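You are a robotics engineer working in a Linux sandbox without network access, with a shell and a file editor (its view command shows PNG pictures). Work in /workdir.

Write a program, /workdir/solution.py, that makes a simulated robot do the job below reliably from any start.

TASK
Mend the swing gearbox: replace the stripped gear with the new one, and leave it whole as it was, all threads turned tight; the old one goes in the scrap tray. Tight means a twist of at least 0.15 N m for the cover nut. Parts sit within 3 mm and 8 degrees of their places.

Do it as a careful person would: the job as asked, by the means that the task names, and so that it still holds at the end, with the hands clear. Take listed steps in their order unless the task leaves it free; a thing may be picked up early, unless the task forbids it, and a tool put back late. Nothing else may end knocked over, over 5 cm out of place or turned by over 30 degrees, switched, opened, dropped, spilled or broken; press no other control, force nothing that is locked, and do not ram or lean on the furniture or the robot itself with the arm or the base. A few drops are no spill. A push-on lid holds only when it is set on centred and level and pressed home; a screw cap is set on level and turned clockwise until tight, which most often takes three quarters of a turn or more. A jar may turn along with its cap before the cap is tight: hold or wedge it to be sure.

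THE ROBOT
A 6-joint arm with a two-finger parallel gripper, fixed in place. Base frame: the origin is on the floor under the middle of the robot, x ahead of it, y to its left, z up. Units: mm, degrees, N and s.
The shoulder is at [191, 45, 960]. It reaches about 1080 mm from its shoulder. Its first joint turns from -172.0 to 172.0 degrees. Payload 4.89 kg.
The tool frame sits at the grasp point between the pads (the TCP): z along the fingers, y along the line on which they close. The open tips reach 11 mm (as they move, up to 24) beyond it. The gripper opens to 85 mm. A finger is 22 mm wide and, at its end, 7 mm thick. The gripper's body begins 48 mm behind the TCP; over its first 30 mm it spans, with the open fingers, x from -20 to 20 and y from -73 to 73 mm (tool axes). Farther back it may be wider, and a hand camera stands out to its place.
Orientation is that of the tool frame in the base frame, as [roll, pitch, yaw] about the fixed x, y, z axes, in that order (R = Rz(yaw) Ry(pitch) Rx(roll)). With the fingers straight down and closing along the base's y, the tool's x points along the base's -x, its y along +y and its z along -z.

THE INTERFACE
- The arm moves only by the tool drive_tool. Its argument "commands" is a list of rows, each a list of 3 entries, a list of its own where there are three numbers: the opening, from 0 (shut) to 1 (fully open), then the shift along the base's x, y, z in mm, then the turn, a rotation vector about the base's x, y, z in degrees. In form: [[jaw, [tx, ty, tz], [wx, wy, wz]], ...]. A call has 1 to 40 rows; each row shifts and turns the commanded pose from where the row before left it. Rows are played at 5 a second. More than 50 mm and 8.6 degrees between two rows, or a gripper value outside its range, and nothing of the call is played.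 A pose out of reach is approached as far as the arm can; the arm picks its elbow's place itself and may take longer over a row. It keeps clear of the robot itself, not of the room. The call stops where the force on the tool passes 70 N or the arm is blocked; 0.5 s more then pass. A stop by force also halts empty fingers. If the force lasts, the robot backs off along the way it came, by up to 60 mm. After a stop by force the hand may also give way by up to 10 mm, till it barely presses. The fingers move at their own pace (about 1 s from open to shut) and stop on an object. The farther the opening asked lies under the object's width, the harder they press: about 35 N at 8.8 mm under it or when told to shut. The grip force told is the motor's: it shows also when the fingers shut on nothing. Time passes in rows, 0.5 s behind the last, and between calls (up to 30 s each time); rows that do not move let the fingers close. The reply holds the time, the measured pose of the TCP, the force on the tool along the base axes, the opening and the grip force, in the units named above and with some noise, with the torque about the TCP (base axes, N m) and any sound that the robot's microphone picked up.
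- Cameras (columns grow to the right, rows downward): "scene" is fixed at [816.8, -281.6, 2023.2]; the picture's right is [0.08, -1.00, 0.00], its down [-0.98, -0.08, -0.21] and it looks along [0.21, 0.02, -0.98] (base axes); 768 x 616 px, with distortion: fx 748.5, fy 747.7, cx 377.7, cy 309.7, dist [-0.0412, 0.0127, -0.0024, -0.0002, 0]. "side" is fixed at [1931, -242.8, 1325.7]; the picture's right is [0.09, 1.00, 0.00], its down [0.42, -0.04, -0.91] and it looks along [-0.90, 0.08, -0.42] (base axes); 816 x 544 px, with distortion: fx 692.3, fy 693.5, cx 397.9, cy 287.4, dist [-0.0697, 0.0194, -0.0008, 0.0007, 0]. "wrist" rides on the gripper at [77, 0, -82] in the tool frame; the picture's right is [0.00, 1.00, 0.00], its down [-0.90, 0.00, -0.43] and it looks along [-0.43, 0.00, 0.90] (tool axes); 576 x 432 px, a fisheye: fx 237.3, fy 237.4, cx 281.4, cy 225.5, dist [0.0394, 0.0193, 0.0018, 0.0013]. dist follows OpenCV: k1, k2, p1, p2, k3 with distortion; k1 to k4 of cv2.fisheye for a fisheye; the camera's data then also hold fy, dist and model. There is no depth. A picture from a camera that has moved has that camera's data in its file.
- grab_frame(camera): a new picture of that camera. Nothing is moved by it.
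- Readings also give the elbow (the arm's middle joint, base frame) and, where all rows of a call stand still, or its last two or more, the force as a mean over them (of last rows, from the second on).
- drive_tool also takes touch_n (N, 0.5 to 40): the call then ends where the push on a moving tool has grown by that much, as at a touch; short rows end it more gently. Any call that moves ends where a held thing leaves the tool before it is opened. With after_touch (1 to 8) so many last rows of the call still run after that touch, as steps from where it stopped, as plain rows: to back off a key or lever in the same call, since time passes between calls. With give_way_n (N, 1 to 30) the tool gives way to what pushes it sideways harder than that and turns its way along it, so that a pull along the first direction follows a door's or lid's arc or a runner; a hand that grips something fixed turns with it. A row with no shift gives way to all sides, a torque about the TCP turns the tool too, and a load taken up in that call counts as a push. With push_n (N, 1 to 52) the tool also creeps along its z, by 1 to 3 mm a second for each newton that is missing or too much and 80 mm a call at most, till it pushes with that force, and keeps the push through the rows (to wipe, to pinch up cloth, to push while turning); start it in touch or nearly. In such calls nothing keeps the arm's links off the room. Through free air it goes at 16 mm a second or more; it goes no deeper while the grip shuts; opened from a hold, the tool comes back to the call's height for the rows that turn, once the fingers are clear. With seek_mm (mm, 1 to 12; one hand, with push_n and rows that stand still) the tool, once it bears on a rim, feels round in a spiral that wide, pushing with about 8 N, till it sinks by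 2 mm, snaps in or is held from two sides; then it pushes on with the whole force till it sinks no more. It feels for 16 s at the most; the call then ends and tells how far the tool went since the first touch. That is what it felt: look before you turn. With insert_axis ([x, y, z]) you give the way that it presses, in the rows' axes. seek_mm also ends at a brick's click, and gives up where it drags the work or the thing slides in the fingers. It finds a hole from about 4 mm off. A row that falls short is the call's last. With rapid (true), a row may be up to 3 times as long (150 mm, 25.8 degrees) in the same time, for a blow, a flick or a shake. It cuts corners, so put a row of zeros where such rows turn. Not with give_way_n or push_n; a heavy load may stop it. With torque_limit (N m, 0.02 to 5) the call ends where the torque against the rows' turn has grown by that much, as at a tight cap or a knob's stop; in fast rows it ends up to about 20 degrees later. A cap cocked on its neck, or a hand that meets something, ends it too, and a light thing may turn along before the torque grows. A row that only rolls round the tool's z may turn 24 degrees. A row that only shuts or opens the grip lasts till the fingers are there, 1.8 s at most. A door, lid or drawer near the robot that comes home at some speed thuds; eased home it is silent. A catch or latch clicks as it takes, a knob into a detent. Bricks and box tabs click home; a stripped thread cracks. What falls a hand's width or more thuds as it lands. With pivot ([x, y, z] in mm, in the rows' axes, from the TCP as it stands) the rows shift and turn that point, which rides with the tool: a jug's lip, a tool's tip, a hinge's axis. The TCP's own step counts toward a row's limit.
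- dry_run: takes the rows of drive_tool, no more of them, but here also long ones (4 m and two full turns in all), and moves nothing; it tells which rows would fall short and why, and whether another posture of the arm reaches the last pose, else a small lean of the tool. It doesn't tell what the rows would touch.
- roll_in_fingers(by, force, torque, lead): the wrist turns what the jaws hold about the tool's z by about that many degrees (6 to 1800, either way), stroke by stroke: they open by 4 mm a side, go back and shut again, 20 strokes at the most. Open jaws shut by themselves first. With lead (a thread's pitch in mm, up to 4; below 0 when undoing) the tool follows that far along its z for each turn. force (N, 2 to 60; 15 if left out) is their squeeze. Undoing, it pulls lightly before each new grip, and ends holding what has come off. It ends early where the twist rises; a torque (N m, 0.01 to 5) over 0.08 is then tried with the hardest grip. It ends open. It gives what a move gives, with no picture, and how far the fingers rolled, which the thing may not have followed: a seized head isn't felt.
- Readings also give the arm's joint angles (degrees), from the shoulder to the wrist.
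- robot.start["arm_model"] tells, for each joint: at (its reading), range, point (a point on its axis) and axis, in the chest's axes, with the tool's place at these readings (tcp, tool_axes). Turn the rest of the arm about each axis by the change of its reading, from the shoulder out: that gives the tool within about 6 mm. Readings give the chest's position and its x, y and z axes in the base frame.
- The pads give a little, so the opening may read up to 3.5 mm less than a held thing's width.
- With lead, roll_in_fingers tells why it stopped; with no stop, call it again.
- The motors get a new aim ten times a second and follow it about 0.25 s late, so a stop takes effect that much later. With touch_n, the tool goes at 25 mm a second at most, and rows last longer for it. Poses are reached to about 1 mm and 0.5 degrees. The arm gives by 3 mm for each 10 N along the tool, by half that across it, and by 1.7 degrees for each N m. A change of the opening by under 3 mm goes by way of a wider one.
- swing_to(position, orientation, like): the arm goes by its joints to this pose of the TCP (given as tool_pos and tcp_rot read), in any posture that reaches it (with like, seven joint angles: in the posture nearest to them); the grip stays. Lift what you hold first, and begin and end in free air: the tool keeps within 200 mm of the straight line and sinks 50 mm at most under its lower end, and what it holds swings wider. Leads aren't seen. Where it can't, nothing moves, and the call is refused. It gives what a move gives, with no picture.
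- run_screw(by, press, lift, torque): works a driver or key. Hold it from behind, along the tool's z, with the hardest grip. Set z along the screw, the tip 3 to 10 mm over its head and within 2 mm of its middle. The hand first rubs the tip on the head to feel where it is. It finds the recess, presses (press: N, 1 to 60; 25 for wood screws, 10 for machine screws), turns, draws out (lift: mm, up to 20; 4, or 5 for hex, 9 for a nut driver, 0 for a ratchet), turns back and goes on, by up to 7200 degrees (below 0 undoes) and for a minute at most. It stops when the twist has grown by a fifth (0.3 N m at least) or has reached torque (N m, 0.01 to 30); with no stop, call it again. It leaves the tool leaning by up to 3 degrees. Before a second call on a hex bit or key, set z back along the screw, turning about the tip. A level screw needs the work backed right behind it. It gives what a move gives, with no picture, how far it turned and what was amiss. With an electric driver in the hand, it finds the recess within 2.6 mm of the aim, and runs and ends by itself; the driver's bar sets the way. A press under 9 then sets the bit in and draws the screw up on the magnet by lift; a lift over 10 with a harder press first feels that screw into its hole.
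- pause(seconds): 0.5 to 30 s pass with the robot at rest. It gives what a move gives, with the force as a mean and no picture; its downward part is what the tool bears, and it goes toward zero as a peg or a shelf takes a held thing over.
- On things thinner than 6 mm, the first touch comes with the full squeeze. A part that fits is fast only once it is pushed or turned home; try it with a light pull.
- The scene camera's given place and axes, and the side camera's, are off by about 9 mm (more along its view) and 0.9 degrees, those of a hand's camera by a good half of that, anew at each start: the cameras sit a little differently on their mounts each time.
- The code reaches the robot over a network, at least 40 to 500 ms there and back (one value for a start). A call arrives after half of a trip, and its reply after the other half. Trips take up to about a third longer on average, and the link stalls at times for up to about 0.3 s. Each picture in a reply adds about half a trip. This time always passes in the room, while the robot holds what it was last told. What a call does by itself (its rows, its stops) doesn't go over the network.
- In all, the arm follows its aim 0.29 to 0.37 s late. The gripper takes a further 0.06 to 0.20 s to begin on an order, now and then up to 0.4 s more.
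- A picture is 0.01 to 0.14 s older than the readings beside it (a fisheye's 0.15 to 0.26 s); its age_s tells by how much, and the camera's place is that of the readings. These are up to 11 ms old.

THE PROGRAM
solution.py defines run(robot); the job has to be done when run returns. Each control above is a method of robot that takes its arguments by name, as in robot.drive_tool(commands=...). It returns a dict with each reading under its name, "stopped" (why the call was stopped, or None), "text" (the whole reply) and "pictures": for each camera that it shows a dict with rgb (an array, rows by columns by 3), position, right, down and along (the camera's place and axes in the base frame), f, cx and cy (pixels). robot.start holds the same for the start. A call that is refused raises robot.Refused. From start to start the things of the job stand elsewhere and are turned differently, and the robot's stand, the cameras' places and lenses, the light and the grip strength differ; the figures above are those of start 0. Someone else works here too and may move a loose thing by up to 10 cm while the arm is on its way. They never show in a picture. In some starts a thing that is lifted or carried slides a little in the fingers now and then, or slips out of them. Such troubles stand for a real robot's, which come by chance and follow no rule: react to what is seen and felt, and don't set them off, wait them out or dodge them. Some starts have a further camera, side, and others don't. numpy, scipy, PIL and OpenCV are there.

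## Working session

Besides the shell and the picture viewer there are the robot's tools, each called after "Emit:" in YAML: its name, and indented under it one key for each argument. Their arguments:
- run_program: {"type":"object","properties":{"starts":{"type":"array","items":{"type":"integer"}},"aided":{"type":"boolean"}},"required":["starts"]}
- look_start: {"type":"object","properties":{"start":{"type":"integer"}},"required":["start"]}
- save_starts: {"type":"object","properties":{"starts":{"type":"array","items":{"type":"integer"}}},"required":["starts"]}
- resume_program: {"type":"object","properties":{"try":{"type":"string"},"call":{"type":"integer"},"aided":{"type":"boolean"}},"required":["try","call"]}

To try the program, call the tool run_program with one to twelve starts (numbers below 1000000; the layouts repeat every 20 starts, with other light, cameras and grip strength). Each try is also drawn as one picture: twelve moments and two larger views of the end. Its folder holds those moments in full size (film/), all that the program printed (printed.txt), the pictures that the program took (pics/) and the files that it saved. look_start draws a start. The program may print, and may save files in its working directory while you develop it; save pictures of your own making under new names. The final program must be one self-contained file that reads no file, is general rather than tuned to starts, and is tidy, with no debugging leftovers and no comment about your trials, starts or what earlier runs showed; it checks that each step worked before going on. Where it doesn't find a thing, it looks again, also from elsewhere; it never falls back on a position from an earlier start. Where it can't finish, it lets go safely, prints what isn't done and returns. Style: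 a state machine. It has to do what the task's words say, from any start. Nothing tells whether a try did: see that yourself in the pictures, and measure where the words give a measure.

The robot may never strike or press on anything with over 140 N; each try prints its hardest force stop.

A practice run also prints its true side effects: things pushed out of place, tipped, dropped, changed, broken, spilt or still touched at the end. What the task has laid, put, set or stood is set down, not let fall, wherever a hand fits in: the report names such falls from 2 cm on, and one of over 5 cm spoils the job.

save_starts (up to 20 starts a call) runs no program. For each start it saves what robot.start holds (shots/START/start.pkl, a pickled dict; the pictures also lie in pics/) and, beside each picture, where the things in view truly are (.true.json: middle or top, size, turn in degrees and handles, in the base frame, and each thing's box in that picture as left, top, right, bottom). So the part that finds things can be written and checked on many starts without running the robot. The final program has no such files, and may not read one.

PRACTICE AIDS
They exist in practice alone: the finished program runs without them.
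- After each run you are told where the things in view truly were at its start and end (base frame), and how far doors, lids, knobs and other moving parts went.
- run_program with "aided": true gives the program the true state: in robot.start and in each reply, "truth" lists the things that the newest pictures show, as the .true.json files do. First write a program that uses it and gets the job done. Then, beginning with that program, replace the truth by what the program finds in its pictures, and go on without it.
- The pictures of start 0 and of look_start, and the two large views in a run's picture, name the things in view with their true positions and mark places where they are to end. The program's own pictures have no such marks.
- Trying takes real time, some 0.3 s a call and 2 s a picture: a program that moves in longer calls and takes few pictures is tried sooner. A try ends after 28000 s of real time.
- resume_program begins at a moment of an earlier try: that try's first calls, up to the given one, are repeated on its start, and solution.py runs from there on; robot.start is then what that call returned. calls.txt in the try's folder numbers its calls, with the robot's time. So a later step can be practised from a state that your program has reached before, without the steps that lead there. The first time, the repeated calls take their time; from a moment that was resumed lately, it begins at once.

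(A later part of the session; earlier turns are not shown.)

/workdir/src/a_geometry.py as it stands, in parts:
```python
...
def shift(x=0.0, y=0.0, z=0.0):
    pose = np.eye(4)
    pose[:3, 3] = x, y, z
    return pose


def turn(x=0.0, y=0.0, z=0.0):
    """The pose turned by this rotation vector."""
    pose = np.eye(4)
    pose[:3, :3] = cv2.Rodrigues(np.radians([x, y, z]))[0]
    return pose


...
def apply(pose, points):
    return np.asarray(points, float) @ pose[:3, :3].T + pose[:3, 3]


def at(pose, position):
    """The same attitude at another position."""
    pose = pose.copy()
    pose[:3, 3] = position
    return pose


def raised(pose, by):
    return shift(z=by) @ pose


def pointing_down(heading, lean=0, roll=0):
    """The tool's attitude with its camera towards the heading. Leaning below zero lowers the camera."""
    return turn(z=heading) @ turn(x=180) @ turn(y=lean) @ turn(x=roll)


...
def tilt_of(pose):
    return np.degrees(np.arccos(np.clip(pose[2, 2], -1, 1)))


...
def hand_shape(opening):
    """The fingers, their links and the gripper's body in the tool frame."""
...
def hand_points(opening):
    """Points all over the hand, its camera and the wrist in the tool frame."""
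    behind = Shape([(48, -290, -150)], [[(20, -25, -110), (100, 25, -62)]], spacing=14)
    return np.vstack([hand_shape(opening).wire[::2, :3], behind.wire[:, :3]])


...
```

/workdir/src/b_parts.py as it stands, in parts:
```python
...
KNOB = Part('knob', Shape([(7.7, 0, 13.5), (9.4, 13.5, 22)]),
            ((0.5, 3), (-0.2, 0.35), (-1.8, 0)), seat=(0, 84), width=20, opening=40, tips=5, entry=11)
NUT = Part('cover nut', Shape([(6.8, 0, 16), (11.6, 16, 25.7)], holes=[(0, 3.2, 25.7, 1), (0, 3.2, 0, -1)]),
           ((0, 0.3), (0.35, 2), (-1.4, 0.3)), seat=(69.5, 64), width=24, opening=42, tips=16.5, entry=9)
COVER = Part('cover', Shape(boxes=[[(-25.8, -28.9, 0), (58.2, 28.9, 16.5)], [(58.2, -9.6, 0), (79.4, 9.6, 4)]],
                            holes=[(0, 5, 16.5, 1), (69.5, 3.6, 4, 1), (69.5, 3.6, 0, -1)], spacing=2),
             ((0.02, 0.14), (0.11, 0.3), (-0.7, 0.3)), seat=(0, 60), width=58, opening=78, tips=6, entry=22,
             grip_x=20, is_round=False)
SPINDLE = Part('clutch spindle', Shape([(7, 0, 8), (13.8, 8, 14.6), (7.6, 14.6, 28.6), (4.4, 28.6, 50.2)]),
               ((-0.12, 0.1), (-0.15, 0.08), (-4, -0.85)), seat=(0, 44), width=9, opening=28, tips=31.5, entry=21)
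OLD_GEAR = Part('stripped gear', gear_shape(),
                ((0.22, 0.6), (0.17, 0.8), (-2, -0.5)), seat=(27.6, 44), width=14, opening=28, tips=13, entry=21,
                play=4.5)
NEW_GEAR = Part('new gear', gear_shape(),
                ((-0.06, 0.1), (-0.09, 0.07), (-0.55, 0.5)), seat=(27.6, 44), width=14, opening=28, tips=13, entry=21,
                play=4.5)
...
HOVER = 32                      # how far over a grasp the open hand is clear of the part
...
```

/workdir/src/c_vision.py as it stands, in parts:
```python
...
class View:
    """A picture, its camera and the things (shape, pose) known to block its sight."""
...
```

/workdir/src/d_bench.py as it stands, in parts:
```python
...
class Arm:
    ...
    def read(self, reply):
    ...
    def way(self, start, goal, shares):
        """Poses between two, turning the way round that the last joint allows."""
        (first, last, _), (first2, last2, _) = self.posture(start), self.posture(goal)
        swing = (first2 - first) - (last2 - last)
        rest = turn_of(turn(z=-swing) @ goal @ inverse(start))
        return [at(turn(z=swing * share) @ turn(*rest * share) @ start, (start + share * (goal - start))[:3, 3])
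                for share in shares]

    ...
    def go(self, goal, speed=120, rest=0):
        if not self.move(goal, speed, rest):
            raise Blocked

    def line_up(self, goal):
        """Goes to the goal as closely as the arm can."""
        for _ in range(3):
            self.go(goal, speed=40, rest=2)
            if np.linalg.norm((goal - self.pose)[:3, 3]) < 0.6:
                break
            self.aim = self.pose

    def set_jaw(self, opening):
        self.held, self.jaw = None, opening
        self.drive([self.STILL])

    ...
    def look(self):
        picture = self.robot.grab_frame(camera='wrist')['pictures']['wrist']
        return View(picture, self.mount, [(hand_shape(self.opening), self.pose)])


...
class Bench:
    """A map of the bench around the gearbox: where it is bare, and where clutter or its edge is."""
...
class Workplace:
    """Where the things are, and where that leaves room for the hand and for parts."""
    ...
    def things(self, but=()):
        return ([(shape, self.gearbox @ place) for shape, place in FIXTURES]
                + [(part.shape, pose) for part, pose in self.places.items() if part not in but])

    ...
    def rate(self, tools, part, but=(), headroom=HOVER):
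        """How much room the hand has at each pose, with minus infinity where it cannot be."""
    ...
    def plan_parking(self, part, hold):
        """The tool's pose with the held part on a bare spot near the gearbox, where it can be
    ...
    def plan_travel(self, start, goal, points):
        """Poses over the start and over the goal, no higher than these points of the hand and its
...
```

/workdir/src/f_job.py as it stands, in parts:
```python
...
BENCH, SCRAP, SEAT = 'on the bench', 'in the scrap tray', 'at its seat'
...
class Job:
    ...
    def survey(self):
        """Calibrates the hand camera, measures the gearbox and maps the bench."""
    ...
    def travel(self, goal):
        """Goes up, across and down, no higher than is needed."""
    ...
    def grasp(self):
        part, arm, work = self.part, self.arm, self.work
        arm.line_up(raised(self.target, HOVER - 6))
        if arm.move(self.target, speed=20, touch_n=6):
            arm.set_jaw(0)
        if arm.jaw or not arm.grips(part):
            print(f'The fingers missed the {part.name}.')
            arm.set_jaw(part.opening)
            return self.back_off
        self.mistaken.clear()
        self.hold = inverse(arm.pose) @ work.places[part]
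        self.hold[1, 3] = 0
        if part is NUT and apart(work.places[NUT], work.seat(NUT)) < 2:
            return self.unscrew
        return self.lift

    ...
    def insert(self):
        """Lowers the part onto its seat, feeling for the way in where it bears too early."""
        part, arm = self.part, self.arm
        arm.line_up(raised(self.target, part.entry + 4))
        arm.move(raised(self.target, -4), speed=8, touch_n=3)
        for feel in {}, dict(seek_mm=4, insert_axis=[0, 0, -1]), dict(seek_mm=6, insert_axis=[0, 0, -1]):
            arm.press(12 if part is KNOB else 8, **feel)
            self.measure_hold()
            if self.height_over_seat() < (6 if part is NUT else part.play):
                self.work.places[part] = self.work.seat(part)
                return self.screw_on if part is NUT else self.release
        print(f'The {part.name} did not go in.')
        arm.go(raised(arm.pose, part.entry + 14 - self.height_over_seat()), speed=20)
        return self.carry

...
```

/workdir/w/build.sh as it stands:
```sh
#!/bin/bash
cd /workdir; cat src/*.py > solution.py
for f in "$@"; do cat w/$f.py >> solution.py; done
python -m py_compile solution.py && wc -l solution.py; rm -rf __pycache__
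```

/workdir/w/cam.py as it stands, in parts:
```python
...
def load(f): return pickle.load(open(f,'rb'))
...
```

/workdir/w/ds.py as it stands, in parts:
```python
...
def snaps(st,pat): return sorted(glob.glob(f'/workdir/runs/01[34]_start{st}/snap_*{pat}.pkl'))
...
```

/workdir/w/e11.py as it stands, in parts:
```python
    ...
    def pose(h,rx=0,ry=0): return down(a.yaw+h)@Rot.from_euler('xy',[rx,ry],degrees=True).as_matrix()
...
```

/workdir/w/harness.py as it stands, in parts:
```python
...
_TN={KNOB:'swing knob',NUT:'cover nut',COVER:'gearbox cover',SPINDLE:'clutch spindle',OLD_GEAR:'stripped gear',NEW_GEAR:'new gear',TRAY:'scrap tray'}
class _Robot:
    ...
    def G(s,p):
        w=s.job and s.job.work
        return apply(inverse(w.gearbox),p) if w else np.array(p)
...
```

View /workdir/runs/016_start13/film.png

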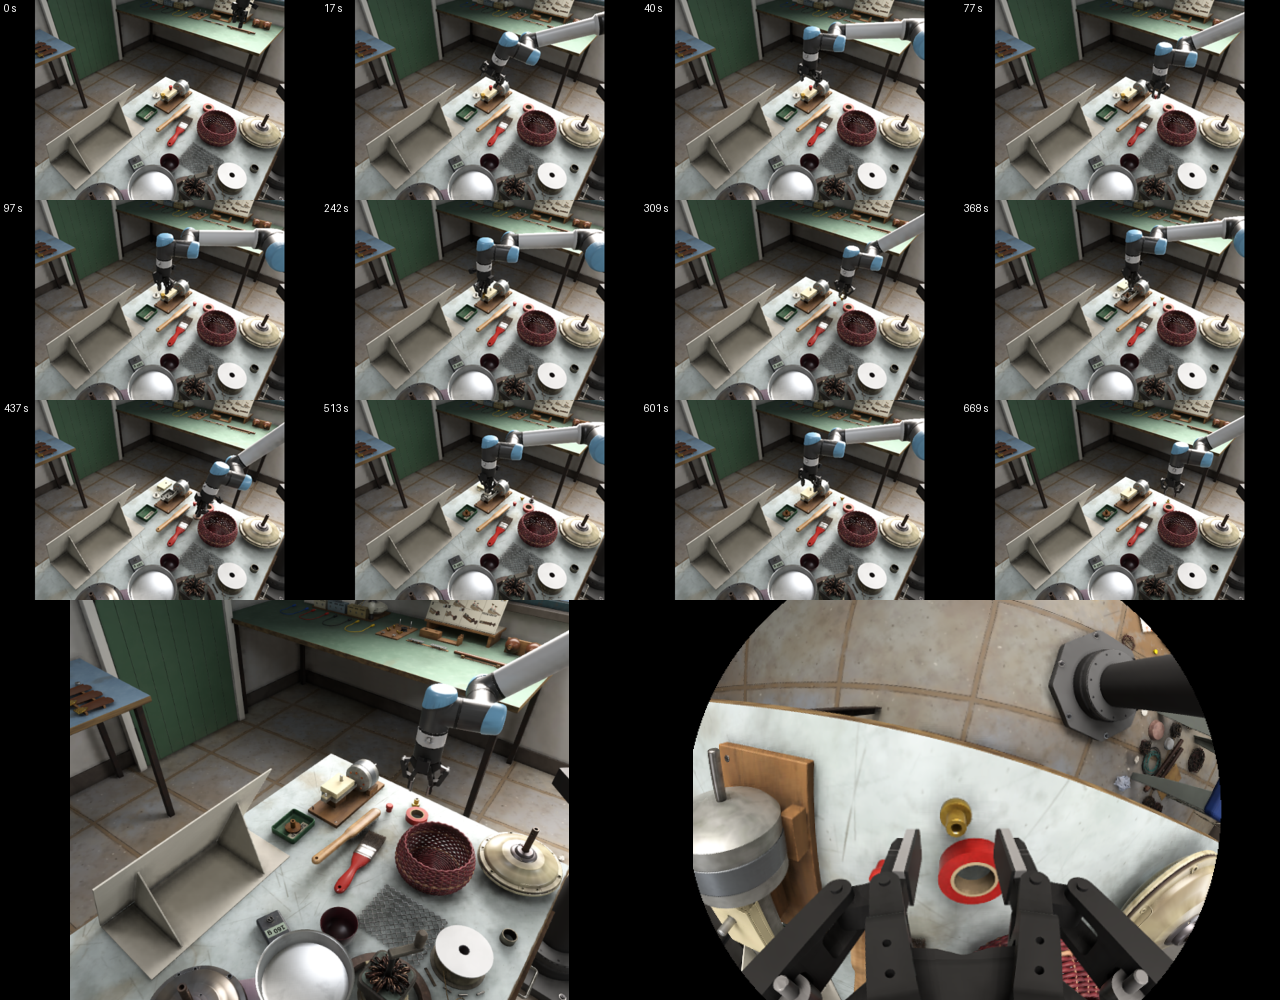

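```bash
cd /workdir/src; python - <<'E'
p='d_bench.py'; s=open(p).read()
i=s.index('    def line_up'); j=s.index('    def set_jaw')
s=s[:i]+s[j:]
open(p,'w').write(s)
p='f_job.py'; s=open(p).read()
s=s.replace("arm.line_up(raised(self.target, HOVER - 6))","arm.go(raised(self.target, HOVER - 6), speed=40)")
s=s.replace("arm.line_up(raised(self.target, part.entry + 4))","arm.go(raised(self.target, part.entry + 4), speed=30)")
open(p,'w').write(s)
E
cd ../w; cat > dropset.py <<'E'

def _dev(job,R):
    rng=np.random.default_rng(int(abs(R.start['tool_pos'][0]*10)))
    job.steps=[(KNOB,BENCH),(NUT,BENCH),(COVER,BENCH),(SPINDLE,BENCH),(OLD_GEAR,BENCH),(NEW_GEAR,BENCH)]
    natural=rng.random()<.4
    def carry():
        part,arm,work=job.part,job.arm,job.work
        T=work.plan_parking(part,job.hold)
        if T is None: T=raised(arm.pose,-20)
        if natural and part is not COVER:
            pts=np.vstack([hand_points(arm.opening),apply(job.hold,part.shape.wire[::4,:3])])
            a,b=work.plan_travel(arm.pose,raised(T,36),pts); arm.go(a)
            f=rng.uniform(0.1,1); arm.go(arm.way(a,b,[f])[0]); how='natural %.2f'%f
        else:
            job.travel(raised(T,rng.uniform(50,90)))
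            lean=0 if part is COVER else rng.uniform(35,60)
            goal=raised(T,rng.uniform(15,60)); c=apply(goal@job.hold,part.shape.middle)
            for h in (0,45,-45,90,-90):
                g=shift(*c)@turn(z=h)@turn(*(goal[:3,1]*lean))@shift(*-c)@goal
                if work.rate([g],part)[0]>5 or not lean: break
            else: g=raised(T,85)
            arm.go(raised(g,50),rest=1); arm.go(g,rest=1); how='lean %.0f'%tilt_of(g@turn(x=180))
        p0=(arm.pose@job.hold)[:3,3]
        arm.set_jaw(part.opening+10); arm.go(raised(arm.pose,50),rest=5)
        arm.go(at(work.gearbox@pointing_down(180),np.r_[p0[:2],work.level+150]),rest=2); R.state='drop_'+part.name.split()[-1]+('N' if part is NEW_GEAR else ''); arm.look()
        t=R.truth.get(_TN[part]); c=np.array(t['centre']) if t else p0
        for h,z in ((135,130),(225,95)):
            g=at(work.gearbox@pointing_down(h),np.r_[c[:2],work.level+max(z,150 if abs(R.G(c)[1])<100 else 0)])
            arm.go(g,rest=2); arm.look()
        t=R.truth.get(_TN[part])
        print(part.name,how,'from',R.G(p0),'->',t and (R.G(t['centre']),'tilt',t['tilt'],t['foot_top_z']))
        if t: work.places[part]=shift(*t['centre'][:2],t['foot_top_z'][0])@turn(z=t['yaw'])@shift(-26.7*(part is COVER))
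        job.steps.pop(0); job.tries=0
        return job.approach if job.steps else None
    job.carry=carry
E
./build.sh harness dropset
```

```text
1251 solution.py
```

Emit:
run_program:
  starts: [1,2,3,5,8,12,16,17]
  aided: true

```text
start 1: the program ran to its end; ended at 360 s after 77 calls; force stops 0; side effects: gb cover is still touched; picture: runs/017_start1/film.png
truly, at the start (base frame, mm): new gear middle [831.0, -193.0, 774.0], turned 103.0 degrees; gearbox cover middle [757.0, -141.0, 828.0], turned 45.0 degrees; cover nut middle [787.0, -111.0, 837.0], turned 45.0 degrees; swing knob middle [738.0, -160.0, 855.0], turned 45.0 degrees; scrap top [882.0, -51.0, 764.0], turned 48.0 degrees; insulating tape middle [530.0, -64.0, 769.0], turned -135.0 degrees; wire brush middle [739.0, 11.0, 780.0], turned -138.0 degrees
truly, at the end (base frame, mm): new gear middle [831.0, -193.0, 774.0], turned 103.0 degrees; clutch spindle middle [738.0, -160.0, 829.0], turned 45.0 degrees; gearbox cover middle [770.0, -288.0, 824.0], turned 45.0 degrees; cover nut middle [887.0, -145.0, 771.0], turned -158.0 degrees; swing knob middle [841.0, -147.0, 771.0], turned 75.0 degrees; stripped gear middle [758.0, -140.0, 818.0], turned 45.0 degrees; scrap top [882.0, -51.0, 764.0], turned 48.0 degrees; scrap tray middle [882.0, -51.0, 771.0], turned 48.0 degrees; wire brush middle [739.0, 11.0, 780.0], turned -138.0 degrees; insulating tape middle [530.0, -64.0, 769.0], turned -135.0 degrees; paint brush middle [721.0, 85.0, 768.0], turned -127.0 degrees
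truly, parts that move: tare key slides from 0 (shut) to 2 (open) mm: -0 at the start, -0 to -0 on the way, -0 at the end
knob lean 0 from [ 104.  -103.6   83.8] -> (array([ 82.1, -63.6,  11.6]), 'tilt', 180, [760.0, 783.0])
cover nut lean 41 from [ 105.3 -120.9   46. ] -> (array([115.9, -94.9,  11.6]), 'tilt', 90, [757.0, 786.0])
Stopping: 1.035294117647059 is not a number from 0 to 1
Not done: the cover on the bench.
Not done: the clutch spindle on the bench.
Not done: the stripped gear on the bench.
Not done: the new gear on the bench.
time 359.7 cpu 36 pics 21 calls 76

start 2: the program ran to its end; ended at 330 s after 74 calls; force stops 0; side effects: gb cover is still touched; picture: runs/017_start2/film.png
truly, at the start (base frame, mm): new gear middle [688.0, 372.0, 774.0], turned 66.0 degrees; gearbox cover middle [585.0, 386.0, 828.0], turned 90.0 degrees; cover nut middle [585.0, 428.0, 837.0], turned 90.0 degrees; swing knob middle [585.0, 358.0, 855.0], turned 90.0 degrees; scrap top [570.0, 519.0, 764.0], turned -99.0 degrees; woven basket middle [252.0, 425.0, 809.0], turned -90.0 degrees; cream fan top cover middle [82.0, 288.0, 817.0], turned -20.0 degrees; cream fan stator middle [82.0, 288.0, 837.0], turned -20.0 degrees; cream fan bottom cover middle [82.0, 288.0, 778.0], turned -20.0 degrees; steel mesh middle [230.0, 600.0, 762.0], turned -90.0 degrees; steel bush middle [26.0, 490.0, 770.0], turned -90.0 degrees; winding wire spool middle [86.0, 609.0, 787.0], turned -90.0 degrees; insulating tape middle [370.0, 280.0, 769.0], turned -90.0 degrees; paint brush middle [400.0, 520.0, 768.0], turned -82.0 degrees; wire brush middle [465.0, 480.0, 780.0], turned -93.0 degrees; bunch of burnt copper wire middle [184.0, 759.0, 879.0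], turned -90.0 degrees
truly, at the end (base frame, mm): new gear middle [688.0, 372.0, 774.0], turned 66.0 degrees; clutch spindle middle [585.0, 358.0, 829.0], turned 90.0 degrees; gearbox cover middle [689.0, 497.0, 786.0], turned 90.0 degrees; cover nut middle [711.0, 515.0, 808.0], turned 161.0 degrees; swing knob middle [641.0, 327.0, 771.0], turned 126.0 degrees; stripped gear middle [585.0, 386.0, 818.0], turned 90.0 degrees; scrap top [570.0, 519.0, 764.0], turned -99.0 degrees; scrap tray middle [570.0, 519.0, 771.0], turned -99.0 degrees; wire brush middle [465.0, 480.0, 780.0], turned -93.0 degrees; paint brush middle [400.0, 520.0, 768.0], turned -82.0 degrees; gearbox leaflet middle [633.0, 845.0, 892.0], turned 87.0 degrees; insulating tape middle [370.0, 280.0, 769.0], turned -90.0 degrees; tare key middle [446.0, 792.0, 781.0], slid to -0.0 (shut 0.0, open 2.0); fan canopy middle [315.0, 717.0, 785.0], turned -90.0 degrees; woven basket middle [252.0, 425.0, 809.0], turned -90.0 degrees
truly, parts that move: tare key slides from 0 (shut) to 2 (open) mm: -0 at the start, -0 to -0 on the way, -0 at the end
knob natural 0.59 from [-31.6 -55.3  93.2] -> (array([-31.7, -56.2,  11.3]), 'tilt', 0, [760.0, 783.0])
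cover nut natural 0.20 from [ 44.4 -21.9  89.1] -> (array([ 44.3, -22.2,  90.3]), 'tilt', 0, [837.0, 863.0])
Stopping: 1.035294117647059 is not a number from 0 to 1
Not done: the cover on the bench.
Not done: the clutch spindle on the bench.
Not done: the stripped gear on the bench.
Not done: the new gear on the bench.
time 330.3 cpu 39 pics 21 calls 73

start 3: the program ran to its end; ended at 344 s after 78 calls; force stops 0; side effects: gb cover is still touched; picture: runs/017_start3/film.png
truly, at the start (base frame, mm): new gear middle [346.0, -638.0, 774.0], turned 161.0 degrees; gearbox cover middle [386.0, -535.0, 828.0], turned 0.0 degrees; cover nut middle [428.0, -535.0, 837.0], turned 0.0 degrees; swing knob middle [359.0, -535.0, 855.0], turned 0.0 degrees; scrap top [537.0, -560.0, 764.0], turned 3.0 degrees; insulating tape middle [280.0, -320.0, 769.0], turned 180.0 degrees; wire brush middle [480.0, -415.0, 780.0], turned 177.0 degrees
truly, at the end (base frame, mm): new gear middle [346.0, -638.0, 774.0], turned 161.0 degrees; clutch spindle middle [358.0, -535.0, 829.0], turned 0.0 degrees; gearbox cover middle [474.0, -647.0, 824.0], turned 0.0 degrees; cover nut middle [314.0, -663.0, 773.0], turned -167.0 degrees; swing knob middle [315.0, -642.0, 771.0], turned -168.0 degrees; stripped gear middle [386.0, -535.0, 818.0], turned 0.0 degrees; scrap top [537.0, -560.0, 764.0], turned 3.0 degrees; scrap tray middle [537.0, -560.0, 771.0], turned 3.0 degrees; wire brush middle [480.0, -415.0, 780.0], turned 177.0 degrees; paint brush middle [520.0, -350.0, 768.0], turned -172.0 degrees; insulating tape middle [280.0, -320.0, 769.0], turned 180.0 degrees; gearbox leaflet middle [863.0, -587.0, 892.0], turned 2.0 degrees; tare key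 middle [792.0, -396.0, 781.0], slid to -0.0 (shut 0.0, open 2.0); woven basket middle [425.0, -202.0, 809.0], turned 180.0 degrees
truly, parts that move: tare key slides from 0 (shut) to 2 (open) mm: -0 at the start, -0 to -0 on the way, -0 at the end
knob lean 53 from [ -89.4 -112.6   39.5] -> (array([ -43.4, -108.9,   11.7]), 'tilt', 180, [760.0, 783.0])
cover nut lean 49 from [-105.9 -119.9   64.6] -> (array([ -44.4, -127.9,   13.7]), 'tilt', 180, [760.0, 786.0])
Stopping: 1.035294117647059 is not a number from 0 to 1
Not done: the cover on the bench.
Not done: the clutch spindle on the bench.
Not done: the stripped gear on the bench.
Not done: the new gear on the bench.
time 343.5 cpu 38 pics 21 calls 77

start 5: the program ran to its end; ended at 341 s after 74 calls; force stops 0; side effects: gb cover is still touched; picture: runs/017_start5/film.png
truly, at the start (base frame, mm): new gear middle [775.0, -346.0, 774.0], turned 84.0 degrees; clutch spindle middle [738.0, -231.0, 829.0], turned 45.0 degrees; gearbox cover middle [757.0, -212.0, 828.0], turned 45.0 degrees; cover nut middle [787.0, -182.0, 837.0], turned 45.0 degrees; swing knob middle [738.0, -231.0, 855.0], turned 45.0 degrees; scrap top [882.0, -122.0, 764.0], turned 48.0 degrees; woven basket middle [549.0, 52.0, 809.0], turned -135.0 degrees; cream fan top cover middle [332.0, 75.0, 817.0], turned -65.0 degrees; cream fan stator middle [332.0, 75.0, 837.0], turned -65.0 degrees; steel mesh middle [658.0, 191.0, 762.0], turned -135.0 degrees; paint brush middle [721.0, 14.0, 768.0], turned -127.0 degrees; cream fan bottom cover middle [332.0, 75.0, 778.0], turned -65.0 degrees; insulating tape middle [530.0, -134.0, 769.0], turned -135.0 degrees; wire brush middle [739.0, -60.0, 780.0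], turned -138.0 degrees; winding wire spool middle [562.0, 300.0, 787.0], turned -135.0 degrees; steel bush middle [435.0, 258.0, 770.0], turned -135.0 degrees
truly, at the end (base frame, mm): new gear middle [775.0, -346.0, 774.0], turned 84.0 degrees; clutch spindle middle [738.0, -231.0, 829.0], turned 45.0 degrees; gearbox cover middle [877.0, -252.0, 785.0], turned 45.0 degrees; cover nut middle [781.0, -278.0, 770.0], turned 94.0 degrees; swing knob middle [730.0, -351.0, 771.0], turned 68.0 degrees; stripped gear middle [758.0, -211.0, 818.0], turned 45.0 degrees; scrap top [882.0, -122.0, 764.0], turned 48.0 degrees; scrap tray middle [882.0, -122.0, 771.0], turned 48.0 degrees; wire brush middle [739.0, -60.0, 780.0], turned -138.0 degrees; paint brush middle [721.0, 14.0, 768.0], turned -127.0 degrees; insulating tape middle [530.0, -134.0, 769.0], turned -135.0 degrees; gearbox leaflet middle [1096.0, 79.0, 892.0], turned 43.0 degrees; tare key middle [946.0, 174.0, 781.0], slid to -0.0 (shut 0.0, open 2.0); woven basket middle [549.0, 52.0, 809.0], turned -135.0 degrees
truly, parts that move: tare key slides from 0 (shut) to 2 (open) mm: -0 at the start, -0 to -0 on the way, -0 at the end
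knob natural 0.76 from [-90.6 -79.   70. ] -> (array([-91.1, -79.4,  11.6]), 'tilt', 0, [760.0, 783.0])
cover nut natural 0.45 from [-19.1 -54.   82.7] -> (array([ -3.4, -63.9,  10.6]), 'tilt', 74, [752.0, 788.0])
Stopping: 1.035294117647059 is not a number from 0 to 1
Not done: the cover on the bench.
Not done: the clutch spindle on the bench.
Not done: the stripped gear on the bench.
Not done: the new gear on the bench.
time 340.8 cpu 37 pics 21 calls 73

start 8: the program ran to its end; ended at 398 s after 78 calls; force stops 0; side effects: gb cover is still touched; picture: runs/017_start8/film.png
truly, at the start (base frame, mm): new gear middle [740.0, 243.0, 774.0], turned -168.0 degrees; gearbox cover middle [635.0, 386.0, 828.0], turned 90.0 degrees; cover nut middle [635.0, 428.0, 837.0], turned 90.0 degrees; swing knob middle [635.0, 358.0, 855.0], turned 90.0 degrees; scrap top [660.0, 537.0, 764.0], turned 93.0 degrees; bunch of burnt copper wire middle [196.0, 759.0, 879.0], turned -180.0 degrees; winding wire spool middle [136.0, 609.0, 787.0], turned -90.0 degrees; bunch of burnt copper wire middle [234.0, 759.0, 879.0], turned -90.0 degrees; winder crank middle [213.0, 776.0, 867.0], turned to 0.0 degrees (shut 0.0, open 360.0); steel bush middle [76.0, 490.0, 770.0], turned -90.0 degrees; bunch of burnt copper wire middle [196.0, 797.0, 879.0], turned 90.0 degrees; bunch of burnt copper wire middle [234.0, 797.0, 879.0], turned 0.0 degrees; woven basket middle [302.0, 425.0, 809.0], turned -90.0 degrees; steel pin middle [73.0, 639.0, 762.0], turned 60.0 degrees; steel wedge strip middle [165.0, 672.0, 761.0], turned -32.0 degrees; steel pin middle [98.0, 665.0, 762.0], turned 40.0 degrees
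truly, at the end (base frame, mm): new gear middle [740.0, 243.0, 774.0], turned -168.0 degrees; clutch spindle middle [635.0, 359.0, 829.0], turned 90.0 degrees; gearbox cover middle [748.0, 361.0, 799.0], turned 90.0 degrees; cover nut middle [497.0, 273.0, 770.0], turned -78.0 degrees; swing knob middle [729.0, 457.0, 769.0], turned 111.0 degrees; stripped gear middle [635.0, 386.0, 818.0], turned 90.0 degrees; scrap top [660.0, 537.0, 764.0], turned 93.0 degrees; scrap tray middle [660.0, 537.0, 771.0], turned 93.0 degrees; wire brush middle [515.0, 480.0, 780.0], turned -93.0 degrees; insulating tape middle [420.0, 280.0, 769.0], turned -90.0 degrees; paint brush middle [450.0, 520.0, 768.0], turned -82.0 degrees
truly, parts that move: winder crank turns from 0 (shut) to 360 (open) degrees: 0 at the start, 0 to 0 on the way, 0 at the end; tare key slides from 0 (shut) to 2 (open) mm: -0 at the start, -0 to -0 on the way, -0 at the end; top drawer slides from 0 (shut) to 340 (open) mm: 12 at the start, 12 to 12 on the way, 12 at the end
knob lean 41 from [ 103.5 -111.4   52.8] -> (array([ 98.8, -94. ,  10.3]), 'tilt', 81, [754.0, 784.0])
cover nut lean 47 from [-145.3  144.1   57.9] -> (array([-85. , 138.2,  11.3]), 'tilt', 74, [752.0, 788.0])
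Stopping: 1.035294117647059 is not a number from 0 to 1
Not done: the cover on the bench.
Not done: the clutch spindle on the bench.
Not done: the stripped gear on the bench.
Not done: the new gear on the bench.
time 396.9 cpu 39 pics 21 calls 77

start 12: the program ran to its end; ended at 343 s after 78 calls; force stops 0; side effects: gb cover is still touched; picture: runs/017_start12/film.png
truly, at the start (base frame, mm): new gear middle [710.0, 384.0, 774.0], turned 34.0 degrees; clutch spindle middle [585.0, 358.0, 829.0], turned 90.0 degrees; gearbox cover middle [585.0, 385.0, 828.0], turned 90.0 degrees; cover nut middle [585.0, 428.0, 837.0], turned 90.0 degrees; swing knob middle [585.0, 358.0, 855.0], turned 90.0 degrees; scrap top [610.0, 537.0, 764.0], turned 93.0 degrees; bunch of burnt copper wire middle [184.0, 759.0, 879.0], turned -90.0 degrees; woven basket middle [252.0, 425.0, 809.0], turned -90.0 degrees; bunch of burnt copper wire middle [146.0, 759.0, 879.0], turned 180.0 degrees; winding wire spool middle [86.0, 609.0, 787.0], turned -90.0 degrees; steel mesh middle [230.0, 600.0, 762.0], turned -90.0 degrees; winder crank middle [164.0, 776.0, 867.0], turned to 0.0 degrees (shut 0.0, open 360.0); bunch of burnt copper wire middle [184.0, 797.0, 879.0], turned 0.0 degrees; bunch of burnt copper wire middle [146.0, 797.0, 879.0], turned 90.0 degrees; turn counter middle [209.0, 758.0, 827.0], turned to 0.0 degrees (shut 0.0, open 360.0); steel wedge strip middle [115.0, 672.0, 761.0], turned -32.0 degrees
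truly, at the end (base frame, mm): new gear middle [710.0, 384.0, 774.0], turned 34.0 degrees; clutch spindle middle [585.0, 358.0, 829.0], turned 90.0 degrees; gearbox cover middle [698.0, 273.0, 813.0], turned 90.0 degrees; cover nut middle [450.0, 302.0, 773.0], turned 133.0 degrees; swing knob middle [680.0, 462.0, 771.0], turned 90.0 degrees; stripped gear middle [585.0, 386.0, 818.0], turned 90.0 degrees; scrap top [610.0, 537.0, 764.0], turned 93.0 degrees; scrap tray middle [610.0, 537.0, 771.0], turned 93.0 degrees; wire brush middle [465.0, 480.0, 780.0], turned -93.0 degrees; insulating tape middle [370.0, 280.0, 769.0], turned -90.0 degrees; paint brush middle [400.0, 520.0, 768.0], turned -82.0 degrees
truly, parts that move: winder crank turns from 0 (shut) to 360 (open) degrees: 0 at the start, 0 to 0 on the way, 0 at the end; turn counter turns from 0 (shut) to 360 (open) degrees: 0 at the start, 0 to 0 on the way, 0 at the end; tare key slides from 0 (shut) to 2 (open) mm: -0 at the start, -0 to -0 on the way, -0 at the end
knob lean 0 from [104.4 -95.1  85. ] -> (array([103.6, -95.2,  11.7]), 'tilt', 0, [760.0, 783.0])
cover nut lean 37 from [-61.5 129.9  31. ] -> (array([-56.4, 134.8,  13.7]), 'tilt', 0, [760.0, 786.0])
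Stopping: 1.035294117647059 is not a number from 0 to 1
Not done: the cover on the bench.
Not done: the clutch spindle on the bench.
Not done: the stripped gear on the bench.
Not done: the new gear on the bench.
time 343.1 cpu 37 pics 21 calls 77

start 16: the program ran to its end; ended at 335 s after 74 calls; force stops 0; side effects: gb cover is still touched; picture: runs/017_start16/film.png
truly, at the start (base frame, mm): new gear middle [802.0, -308.0, 774.0], turned -145.0 degrees; gearbox cover middle [757.0, -212.0, 828.0], turned 45.0 degrees; cover nut middle [787.0, -182.0, 837.0], turned 45.0 degrees; swing knob middle [738.0, -231.0, 855.0], turned 45.0 degrees; scrap top [846.0, -111.0, 764.0], turned 43.0 degrees
truly, at the end (base frame, mm): new gear middle [802.0, -308.0, 774.0], turned -145.0 degrees; clutch spindle middle [738.0, -231.0, 829.0], turned 45.0 degrees; gearbox cover middle [881.0, -235.0, 805.0], turned 45.0 degrees; cover nut middle [757.0, -296.0, 771.0], turned -123.0 degrees; swing knob middle [725.0, -372.0, 769.0], turned 103.0 degrees; stripped gear middle [758.0, -211.0, 818.0], turned 45.0 degrees; scrap top [846.0, -111.0, 764.0], turned 43.0 degrees; scrap tray middle [846.0, -111.0, 771.0], turned 43.0 degrees; wire brush middle [739.0, -60.0, 780.0], turned -138.0 degrees; paint brush middle [721.0, 14.0, 768.0], turned -127.0 degrees; insulating tape middle [530.0, -134.0, 769.0], turned -135.0 degrees; gearbox leaflet middle [1124.0, 98.0, 892.0], turned 43.0 degrees; tare key middle [946.0, 174.0, 781.0], slid to -0.0 (shut 0.0, open 2.0); woven basket middle [549.0, 52.0, 809.0], turned -135.0 degrees
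truly, parts that move: tare key slides from 0 (shut) to 2 (open) mm: -0 at the start, -0 to -0 on the way, -0 at the end
knob natural 0.70 from [-60.9 -72.4  78.3] -> (array([-61.9, -71.8,  11.5]), 'tilt', 0, [760.0, 783.0])
cover nut natural 0.75 from [-48.7 -90.2  73.4] -> (array([-32.9, -59.8,  11.5]), 'tilt', 90, [754.0, 788.0])
Stopping: 1.035294117647059 is not a number from 0 to 1
Not done: the cover on the bench.
Not done: the clutch spindle on the bench.
Not done: the stripped gear on the bench.
Not done: the new gear on the bench.
time 335.0 cpu 35 pics 21 calls 73

start 17: the program ran to its end; ended at 365 s after 76 calls; force stops 0; side effects: gb cover is still touched; picture: runs/017_start17/film.png
truly, at the start (base frame, mm): new gear middle [784.0, -213.0, 774.0], turned -108.0 degrees; gearbox cover middle [722.0, -106.0, 828.0], turned 45.0 degrees; cover nut middle [752.0, -76.0, 837.0], turned 45.0 degrees; swing knob middle [703.0, -125.0, 855.0], turned 45.0 degrees; scrap top [837.0, -112.0, 764.0], turned -116.0 degrees
truly, at the end (base frame, mm): new gear middle [784.0, -213.0, 774.0], turned -108.0 degrees; clutch spindle middle [702.0, -124.0, 829.0], turned 45.0 degrees; gearbox cover middle [715.0, -281.0, 822.0], turned 45.0 degrees; cover nut middle [650.0, -28.0, 773.0], turned -74.0 degrees; swing knob middle [710.0, -275.0, 842.0], turned 18.0 degrees; stripped gear middle [722.0, -105.0, 818.0], turned 45.0 degrees; scrap top [837.0, -112.0, 764.0], turned -116.0 degrees; scrap tray middle [837.0, -112.0, 771.0], turned -116.0 degrees; wire brush middle [703.0, 46.0, 780.0], turned -141.0 degrees; insulating tape middle [495.0, -28.0, 769.0], turned -135.0 degrees; paint brush middle [686.0, 120.0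, 768.0], turned -127.0 degrees
truly, parts that move: tare key slides from 0 (shut) to 2 (open) mm: -0 at the start, -0 to -0 on the way, -0 at the end
knob natural 0.37 from [ 52.9  12.3 103.5] -> (array([48.3, 17.2, 88.6]), 'tilt', 0, [837.0, 860.0])
cover nut natural 0.19 from [ 30.6  28.6 113.6] -> (array([ 30.3, 105.5,  13.6]), 'tilt', 180, [760.0, 786.0])
Stopping: 1.035294117647059 is not a number from 0 to 1
Not done: the cover on the bench.
Not done: the clutch spindle on the bench.
Not done: the stripped gear on the bench.
Not done: the new gear on the bench.
time 364.7 cpu 39 pics 21 calls 75
```

```bash
cd /workdir/w; cat > restore.py <<'E'

import glob as _gl
def _restore(job,R):
    """Finds the earlier try that this one resumes and rebuilds what the job knew."""
    t=R.start['time']; p=np.array(R.start['tool_pos'])
    for log in sorted(_gl.glob('/workdir/runs/*/log.txt')):
        d=log[:-8]; snaps=sorted(_gl.glob(d+'/snap_*survey.pkl'))
        if not snaps or f' t {t} ' not in open(log).read(): continue
        last=0
        for l in open(log):
            if 'SNAP' in l: last=int(l.split()[-1])
            if f' t {t} ' in l: break
        s=_pk.load(open(_gl.glob(d+f'/snap_{max(last,len(snaps)+2):03d}_*.pkl')[0],'rb'))
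        q=np.array(l.split(' p [')[1].split(']')[0].split(),float)
        if np.linalg.norm(apply(s['G'],q)-p)<1: break
    else: raise SystemExit('no source')
    job.arm.mount=s['mount']; w=job.work=Workplace(job.arm,s['G']); by={q.name:q for q in _TN}
    S=[_pk.load(open(f,'rb')) for f in snaps[-8:]]; V=[View(x['pic'],s['mount'],[(hand_shape(x['opening']),x['tool'])]) for x in S]
    s0=_pk.load(open(_gl.glob(d+f'/snap_{len(snaps)+2:03d}_*.pkl')[0],'rb'))
    w.places={by[n]:q for n,q in s0['places'].items()}; w.bench=Bench(V,s['G'][:3,3],w.things())
    w.places={by[n]:q for n,q in s['places'].items()}; job.hold=s['hold']; R.truth.update({k:v for k,v in s['truth'].items() if k not in R.truth})
    return s,by
E
python - <<'E'
s=open('dropset.py').read()
s=s.replace("arm.set_jaw(part.opening+10)","arm.set_jaw(min(85,part.opening+10))")
s+='''
    s,by=_restore(job,R); job.steps=job.steps[2:]; job.arm.jaw=0; job.arm.held=COVER; natural=rng.random()<.5
    def first():
        job.arm.go(at(job.work.gearbox@pointing_down(180),np.r_[job.arm.pose[:2,3],880])); return carry
    job.find_gearbox=first
'''
open('dropset.py','w').write(s)
E
./build.sh harness restore dropset; for s in 1 3 5 8 12 16; do tail -n 3 ../runs/017_start$s/calls.txt | cut -c1-100; done
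```

```text
1278 solution.py
74 356.6 s drive_tool
75 358.1 s drive_tool
76 359.7 s drive_tool
75 340.4 s drive_tool
76 341.9 s drive_tool
77 343.5 s drive_tool
71 337.8 s drive_tool
72 339.2 s drive_tool
73 340.8 s drive_tool
75 393.1 s drive_tool
76 394.9 s drive_tool
77 396.9 s drive_tool
75 340.3 s drive_tool
76 341.6 s drive_tool
77 343.1 s drive_tool
71 332.1 s drive_tool
72 333.5 s drive_tool
73 335.0 s drive_tool
```

Emit:
resume_program:
  try: "017_start1"
  call: 76
  aided: true

```text
start 1: the program crashed; ended at 357 s after 0 calls; force stops 0; side effects: gb cover is still touched; picture: runs/018_start1/film.png
truly, at the start (base frame, mm): new gear middle [831.0, -193.0, 774.0], turned 103.0 degrees; gearbox cover middle [757.0, -141.0, 828.0], turned 45.0 degrees; cover nut middle [787.0, -111.0, 837.0], turned 45.0 degrees; swing knob middle [738.0, -160.0, 855.0], turned 45.0 degrees; scrap top [882.0, -51.0, 764.0], turned 48.0 degrees; insulating tape middle [530.0, -64.0, 769.0], turned -135.0 degrees; wire brush middle [739.0, 11.0, 780.0], turned -138.0 degrees
truly, at the end (base frame, mm): new gear middle [831.0, -193.0, 774.0], turned 103.0 degrees; clutch spindle middle [738.0, -160.0, 829.0], turned 45.0 degrees; gearbox cover middle [770.0, -287.0, 824.0], turned 45.0 degrees; cover nut middle [896.0, -163.0, 773.0], turned 128.0 degrees; swing knob middle [925.0, -171.0, 771.0], turned 73.0 degrees; stripped gear middle [758.0, -140.0, 818.0], turned 45.0 degrees; scrap top [882.0, -51.0, 764.0], turned 48.0 degrees; scrap tray middle [882.0, -51.0, 771.0], turned 48.0 degrees; wire brush middle [739.0, 11.0, 780.0], turned -138.0 degrees; insulating tape middle [530.0, -64.0, 769.0], turned -135.0 degrees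; paint brush middle [721.0, 85.0, 768.0], turned -127.0 degrees
no source
```

```bash
cd /workdir/w; cat > restore.py <<'E'

import glob as _gl, os as _os
def _restore(job,R,src,call=10**6):
    """Rebuilds what the job knew in the earlier try."""
    st=int(_os.path.basename(R.f.name and _os.getcwd()).split('start')[-1]) if isinstance(src,str) and len(src)==3 else None
    d=f'/workdir/runs/{src}_start{st}' if st is not None else f'/workdir/runs/{src}'
    snaps=sorted(_gl.glob(d+'/snap_*survey.pkl'))
    last=[int(l.split()[-1]) for l in open(d+'/log.txt') if 'SNAP' in l and int(l.split()[0])<=call+1][-1]
    s=_pk.load(open(_gl.glob(d+f'/snap_{max(last,len(snaps)+2):03d}_*.pkl')[0],'rb'))
    job.arm.mount=s['mount']; w=job.work=Workplace(job.arm,s['G']); by={q.name:q for q in _TN}
    S=[_pk.load(open(f,'rb')) for f in snaps[-8:]]; V=[View(x['pic'],s['mount'],[(hand_shape(x['opening']),x['tool'])]) for x in S]
    s0=_pk.load(open(_gl.glob(d+f'/snap_{len(snaps)+2:03d}_*.pkl')[0],'rb'))
    w.places={by[n]:q for n,q in s0['places'].items()}; w.bench=Bench(V,s['G'][:3,3],w.things())
    w.places={by[n]:q for n,q in s['places'].items()}; job.hold=s['hold']; R.truth.update({k:v for k,v in s['truth'].items() if k not in R.truth})
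    return s,by
E
sed -i "s/_restore(job,R)/_restore(job,R,'017')/" dropset.py; ./build.sh harness restore dropset
```

```text
1271 solution.py
```

Emit:
resume_program:
  try: "017_start1"
  call: 76
  aided: true

```text
start 1: the program ran to its end; ended at 514 s after 75 calls; force stops 0; side effects: none; picture: runs/019_start1/film.png
truly, at the start (base frame, mm): new gear middle [831.0, -193.0, 774.0], turned 103.0 degrees; gearbox cover middle [757.0, -141.0, 828.0], turned 45.0 degrees; cover nut middle [787.0, -111.0, 837.0], turned 45.0 degrees; swing knob middle [738.0, -160.0, 855.0], turned 45.0 degrees; scrap top [882.0, -51.0, 764.0], turned 48.0 degrees; insulating tape middle [530.0, -64.0, 769.0], turned -135.0 degrees; wire brush middle [739.0, 11.0, 780.0], turned -138.0 degrees
truly, at the end (base frame, mm): new gear middle [851.0, -216.0, 774.0], turned 132.0 degrees; gearbox cover middle [768.0, -288.0, 768.0], turned 47.0 degrees; cover nut middle [896.0, -163.0, 773.0], turned 128.0 degrees; swing knob middle [925.0, -171.0, 771.0], turned 73.0 degrees; stripped gear middle [610.0, -117.0, 774.0], turned 120.0 degrees; scrap top [882.0, -51.0, 764.0], turned 48.0 degrees; scrap tray middle [882.0, -51.0, 771.0], turned 48.0 degrees; wire brush middle [739.0, 11.0, 780.0], turned -138.0 degrees; paint brush middle [721.0, 85.0, 768.0], turned -127.0 degrees; insulating tape middle [530.0, -64.0, 769.0], turned -135.0 degrees
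cover lean 0 from [ -97.  -111.3   22.1] -> (array([ -69.4, -111.2,    8.6]), 'tilt', 0, [760.0, 777.0])
clutch spindle lean 46 from [-138.3  144.4   49.4] -> (array([-159.7,  158.5,   10.6]), 'tilt', 105, [747.0, 792.0])
stripped gear lean 57 from [-58.7 123.5  33.8] -> (array([-59.4, 121.4,  14.6]), 'tilt', 0, [760.0, 789.0])
new gear lean 46 from [  40.  -123.1   31.5] -> (array([  40.2, -119.4,   14.6]), 'tilt', 0, [760.0, 789.0])
time 513.6 cpu 13 pics 18 calls 75
```

Emit:
resume_program:
  try: "017_start3"
  call: 77
  aided: true

```text
start 3: the program ran to its end; ended at 455 s after 65 calls; force stops 0; side effects: none; picture: runs/020_start3/film.png
truly, at the start (base frame, mm): new gear middle [346.0, -638.0, 774.0], turned 161.0 degrees; gearbox cover middle [386.0, -535.0, 828.0], turned 0.0 degrees; cover nut middle [428.0, -535.0, 837.0], turned 0.0 degrees; swing knob middle [359.0, -535.0, 855.0], turned 0.0 degrees; scrap top [537.0, -560.0, 764.0], turned 3.0 degrees; insulating tape middle [280.0, -320.0, 769.0], turned 180.0 degrees; wire brush middle [480.0, -415.0, 780.0], turned 177.0 degrees
truly, at the end (base frame, mm): new gear middle [277.0, -605.0, 773.0], turned -137.0 degrees; clutch spindle middle [306.0, -592.0, 785.0], turned 0.0 degrees; gearbox cover middle [470.0, -644.0, 768.0], turned 1.0 degrees; cover nut middle [281.0, -656.0, 770.0], turned 63.0 degrees; swing knob middle [315.0, -644.0, 771.0], turned -167.0 degrees; stripped gear middle [360.0, -545.0, 830.0], turned -1.0 degrees; scrap top [537.0, -560.0, 764.0], turned 3.0 degrees; wire brush middle [480.0, -415.0, 780.0], turned 177.0 degrees; scrap tray middle [537.0, -560.0, 771.0], turned 3.0 degrees; insulating tape middle [280.0, -320.0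, 769.0], turned 180.0 degrees; paint brush middle [520.0, -350.0, 768.0], turned -172.0 degrees; woven basket middle [425.0, -202.0, 809.0], turned 180.0 degrees
truly, parts that move: tare key slides from 0 (shut) to 2 (open) mm: -0 at the start, -0 to -0 on the way, -0 at the end
cover lean 0 from [  87.3 -112.9   27.1] -> (array([ 111.6, -109. ,    8.7]), 'tilt', 0, [760.0, 777.0])
clutch spindle natural 0.51 from [-53.4 -57.4  78.1] -> (array([-52.4, -56.9,  25.7]), 'tilt', 0, [760.0, 811.0])
stripped gear natural 0.20 from [  0.9 -23.1  75.5] -> (array([ 1.6, -9.9, 70.7]), 'tilt', 49, [804.0, 856.0])
new gear natural 0.56 from [ -67.7 -113.3   39.8] -> (array([-81.4, -69.9,  13.7]), 'tilt', 121, [740.0, 807.0])
time 454.5 cpu 14 pics 18 calls 65
```

Emit:
resume_program:
  try: "017_start5"
  call: 73
  aided: true

```text
start 5: the program ran to its end; ended at 456 s after 66 calls; force stops 0; side effects: gb gear worn was dropped, not set down; picture: runs/021_start5/film.png
truly, at the start (base frame, mm): new gear middle [775.0, -346.0, 774.0], turned 84.0 degrees; clutch spindle middle [738.0, -231.0, 829.0], turned 45.0 degrees; gearbox cover middle [757.0, -212.0, 828.0], turned 45.0 degrees; cover nut middle [787.0, -182.0, 837.0], turned 45.0 degrees; swing knob middle [738.0, -231.0, 855.0], turned 45.0 degrees; scrap top [882.0, -122.0, 764.0], turned 48.0 degrees; woven basket middle [549.0, 52.0, 809.0], turned -135.0 degrees; cream fan top cover middle [332.0, 75.0, 817.0], turned -65.0 degrees; cream fan stator middle [332.0, 75.0, 837.0], turned -65.0 degrees; steel mesh middle [658.0, 191.0, 762.0], turned -135.0 degrees; paint brush middle [721.0, 14.0, 768.0], turned -127.0 degrees; cream fan bottom cover middle [332.0, 75.0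, 778.0], turned -65.0 degrees; insulating tape middle [530.0, -134.0, 769.0], turned -135.0 degrees; wire brush middle [739.0, -60.0, 780.0], turned -138.0 degrees; winding wire spool middle [562.0, 300.0, 787.0], turned -135.0 degrees; steel bush middle [435.0, 258.0, 770.0], turned -135.0 degrees
truly, at the end (base frame, mm): new gear middle [787.0, -348.0, 774.0], turned 108.0 degrees; clutch spindle middle [757.0, -294.0, 770.0], turned -50.0 degrees; gearbox cover middle [876.0, -251.0, 768.0], turned 43.0 degrees; cover nut middle [812.0, -287.0, 773.0], turned 85.0 degrees; swing knob middle [719.0, -361.0, 769.0], turned 119.0 degrees; stripped gear middle [748.0, -105.0, 773.0], turned 106.0 degrees; scrap top [882.0, -122.0, 764.0], turned 48.0 degrees; scrap tray middle [882.0, -122.0, 771.0], turned 48.0 degrees; wire brush middle [739.0, -60.0, 780.0], turned -139.0 degrees; insulating tape middle [530.0, -134.0, 769.0], turned -135.0 degrees; paint brush middle [721.0, 14.0, 768.0], turned -127.0 degrees
truly, parts that move: tare key slides from 0 (shut) to 2 (open) mm: -0 at the start, -0 to -0 on the way, -0 at the end
cover lean 0 from [  55.8 -111.9   25.2] -> (array([  82.9, -112. ,    8.6]), 'tilt', 0, [760.0, 777.0])
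clutch spindle natural 0.57 from [-68.4 -73.7  79.1] -> (array([-31.7, -58.2,  10.6]), 'tilt', 105, [746.0, 795.0])
stripped gear natural 0.42 from [-37.4  59.6 101. ] -> (array([95.7, 81.7, 13.6]), 'tilt', 122, [743.0, 803.0])
new gear natural 0.90 from [ -48.4 -117.7   34.2] -> (array([ -48.7, -117.6,   14.6]), 'tilt', 0, [760.0, 789.0])
time 456.2 cpu 13 pics 18 calls 66
```

Emit:
resume_program:
  try: "017_start8"
  call: 77
  aided: true

```text
start 8: the program ran to its end; ended at 563 s after 73 calls; force stops 0; side effects: gb gear worn was dropped, not set down; picture: runs/022_start8/film.png
truly, at the start (base frame, mm): new gear middle [740.0, 243.0, 774.0], turned -168.0 degrees; gearbox cover middle [635.0, 386.0, 828.0], turned 90.0 degrees; cover nut middle [635.0, 428.0, 837.0], turned 90.0 degrees; swing knob middle [635.0, 358.0, 855.0], turned 90.0 degrees; scrap top [660.0, 537.0, 764.0], turned 93.0 degrees; bunch of burnt copper wire middle [196.0, 759.0, 879.0], turned -180.0 degrees; winding wire spool middle [136.0, 609.0, 787.0], turned -90.0 degrees; bunch of burnt copper wire middle [234.0, 759.0, 879.0], turned -90.0 degrees; winder crank middle [213.0, 776.0, 867.0], turned to 0.0 degrees (shut 0.0, open 360.0); steel bush middle [76.0, 490.0, 770.0], turned -90.0 degrees; bunch of burnt copper wire middle [196.0, 797.0, 879.0], turned 90.0 degrees; bunch of burnt copper wire middle [234.0, 797.0, 879.0], turned 0.0 degrees; woven basket middle [302.0, 425.0, 809.0], turned -90.0 degrees; steel pin middle [73.0, 639.0, 762.0], turned 60.0 degrees; steel wedge strip middle [165.0, 672.0, 761.0], turned -32.0 degrees; steel pin middle [98.0, 665.0, 762.0], turned 40.0 degrees
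truly, at the end (base frame, mm): new gear middle [756.0, 242.0, 774.0], turned 156.0 degrees; clutch spindle middle [762.0, 496.0, 785.0], turned 90.0 degrees; gearbox cover middle [747.0, 362.0, 768.0], turned 92.0 degrees; cover nut middle [496.0, 244.0, 770.0], turned 153.0 degrees; swing knob middle [728.0, 456.0, 769.0], turned 106.0 degrees; stripped gear middle [579.0, 504.0, 774.0], turned 90.0 degrees; scrap top [660.0, 537.0, 764.0], turned 93.0 degrees; scrap tray middle [660.0, 537.0, 771.0], turned 93.0 degrees; wire brush middle [515.0, 480.0, 780.0], turned -93.0 degrees; insulating tape middle [420.0, 280.0, 769.0], turned -90.0 degrees; paint brush middle [450.0, 520.0, 768.0], turned -82.0 degrees
truly, parts that move: winder crank turns from 0 (shut) to 360 (open) degrees: 0 at the start, 0 to 0 on the way, 0 at the end; tare key slides from 0 (shut) to 2 (open) mm: -0 at the start, -0 to -0 on the way, -0 at the end; top drawer slides from 0 (shut) to 340 (open) mm: 12 at the start, 12 to 12 on the way, 12 at the end
cover lean 0 from [ -23.4 -112.4   27.9] -> (array([   3.8, -111.9,    9.3]), 'tilt', 0, [760.0, 777.0])
clutch spindle lean 0 from [ 137.3 -126.6   85.8] -> (array([ 137.8, -127. ,   26.3]), 'tilt', 0, [760.0, 811.0])
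stripped gear lean 0 from [145.5  55.8  84.9] -> (array([145.9,  56. ,  15.3]), 'tilt', 0, [760.0, 789.0])
new gear lean 60 from [-115.8 -120.7   34.4] -> (array([-116.2, -120.8,   15.3]), 'tilt', 0, [760.0, 789.0])
time 562.4 cpu 16 pics 18 calls 73
```

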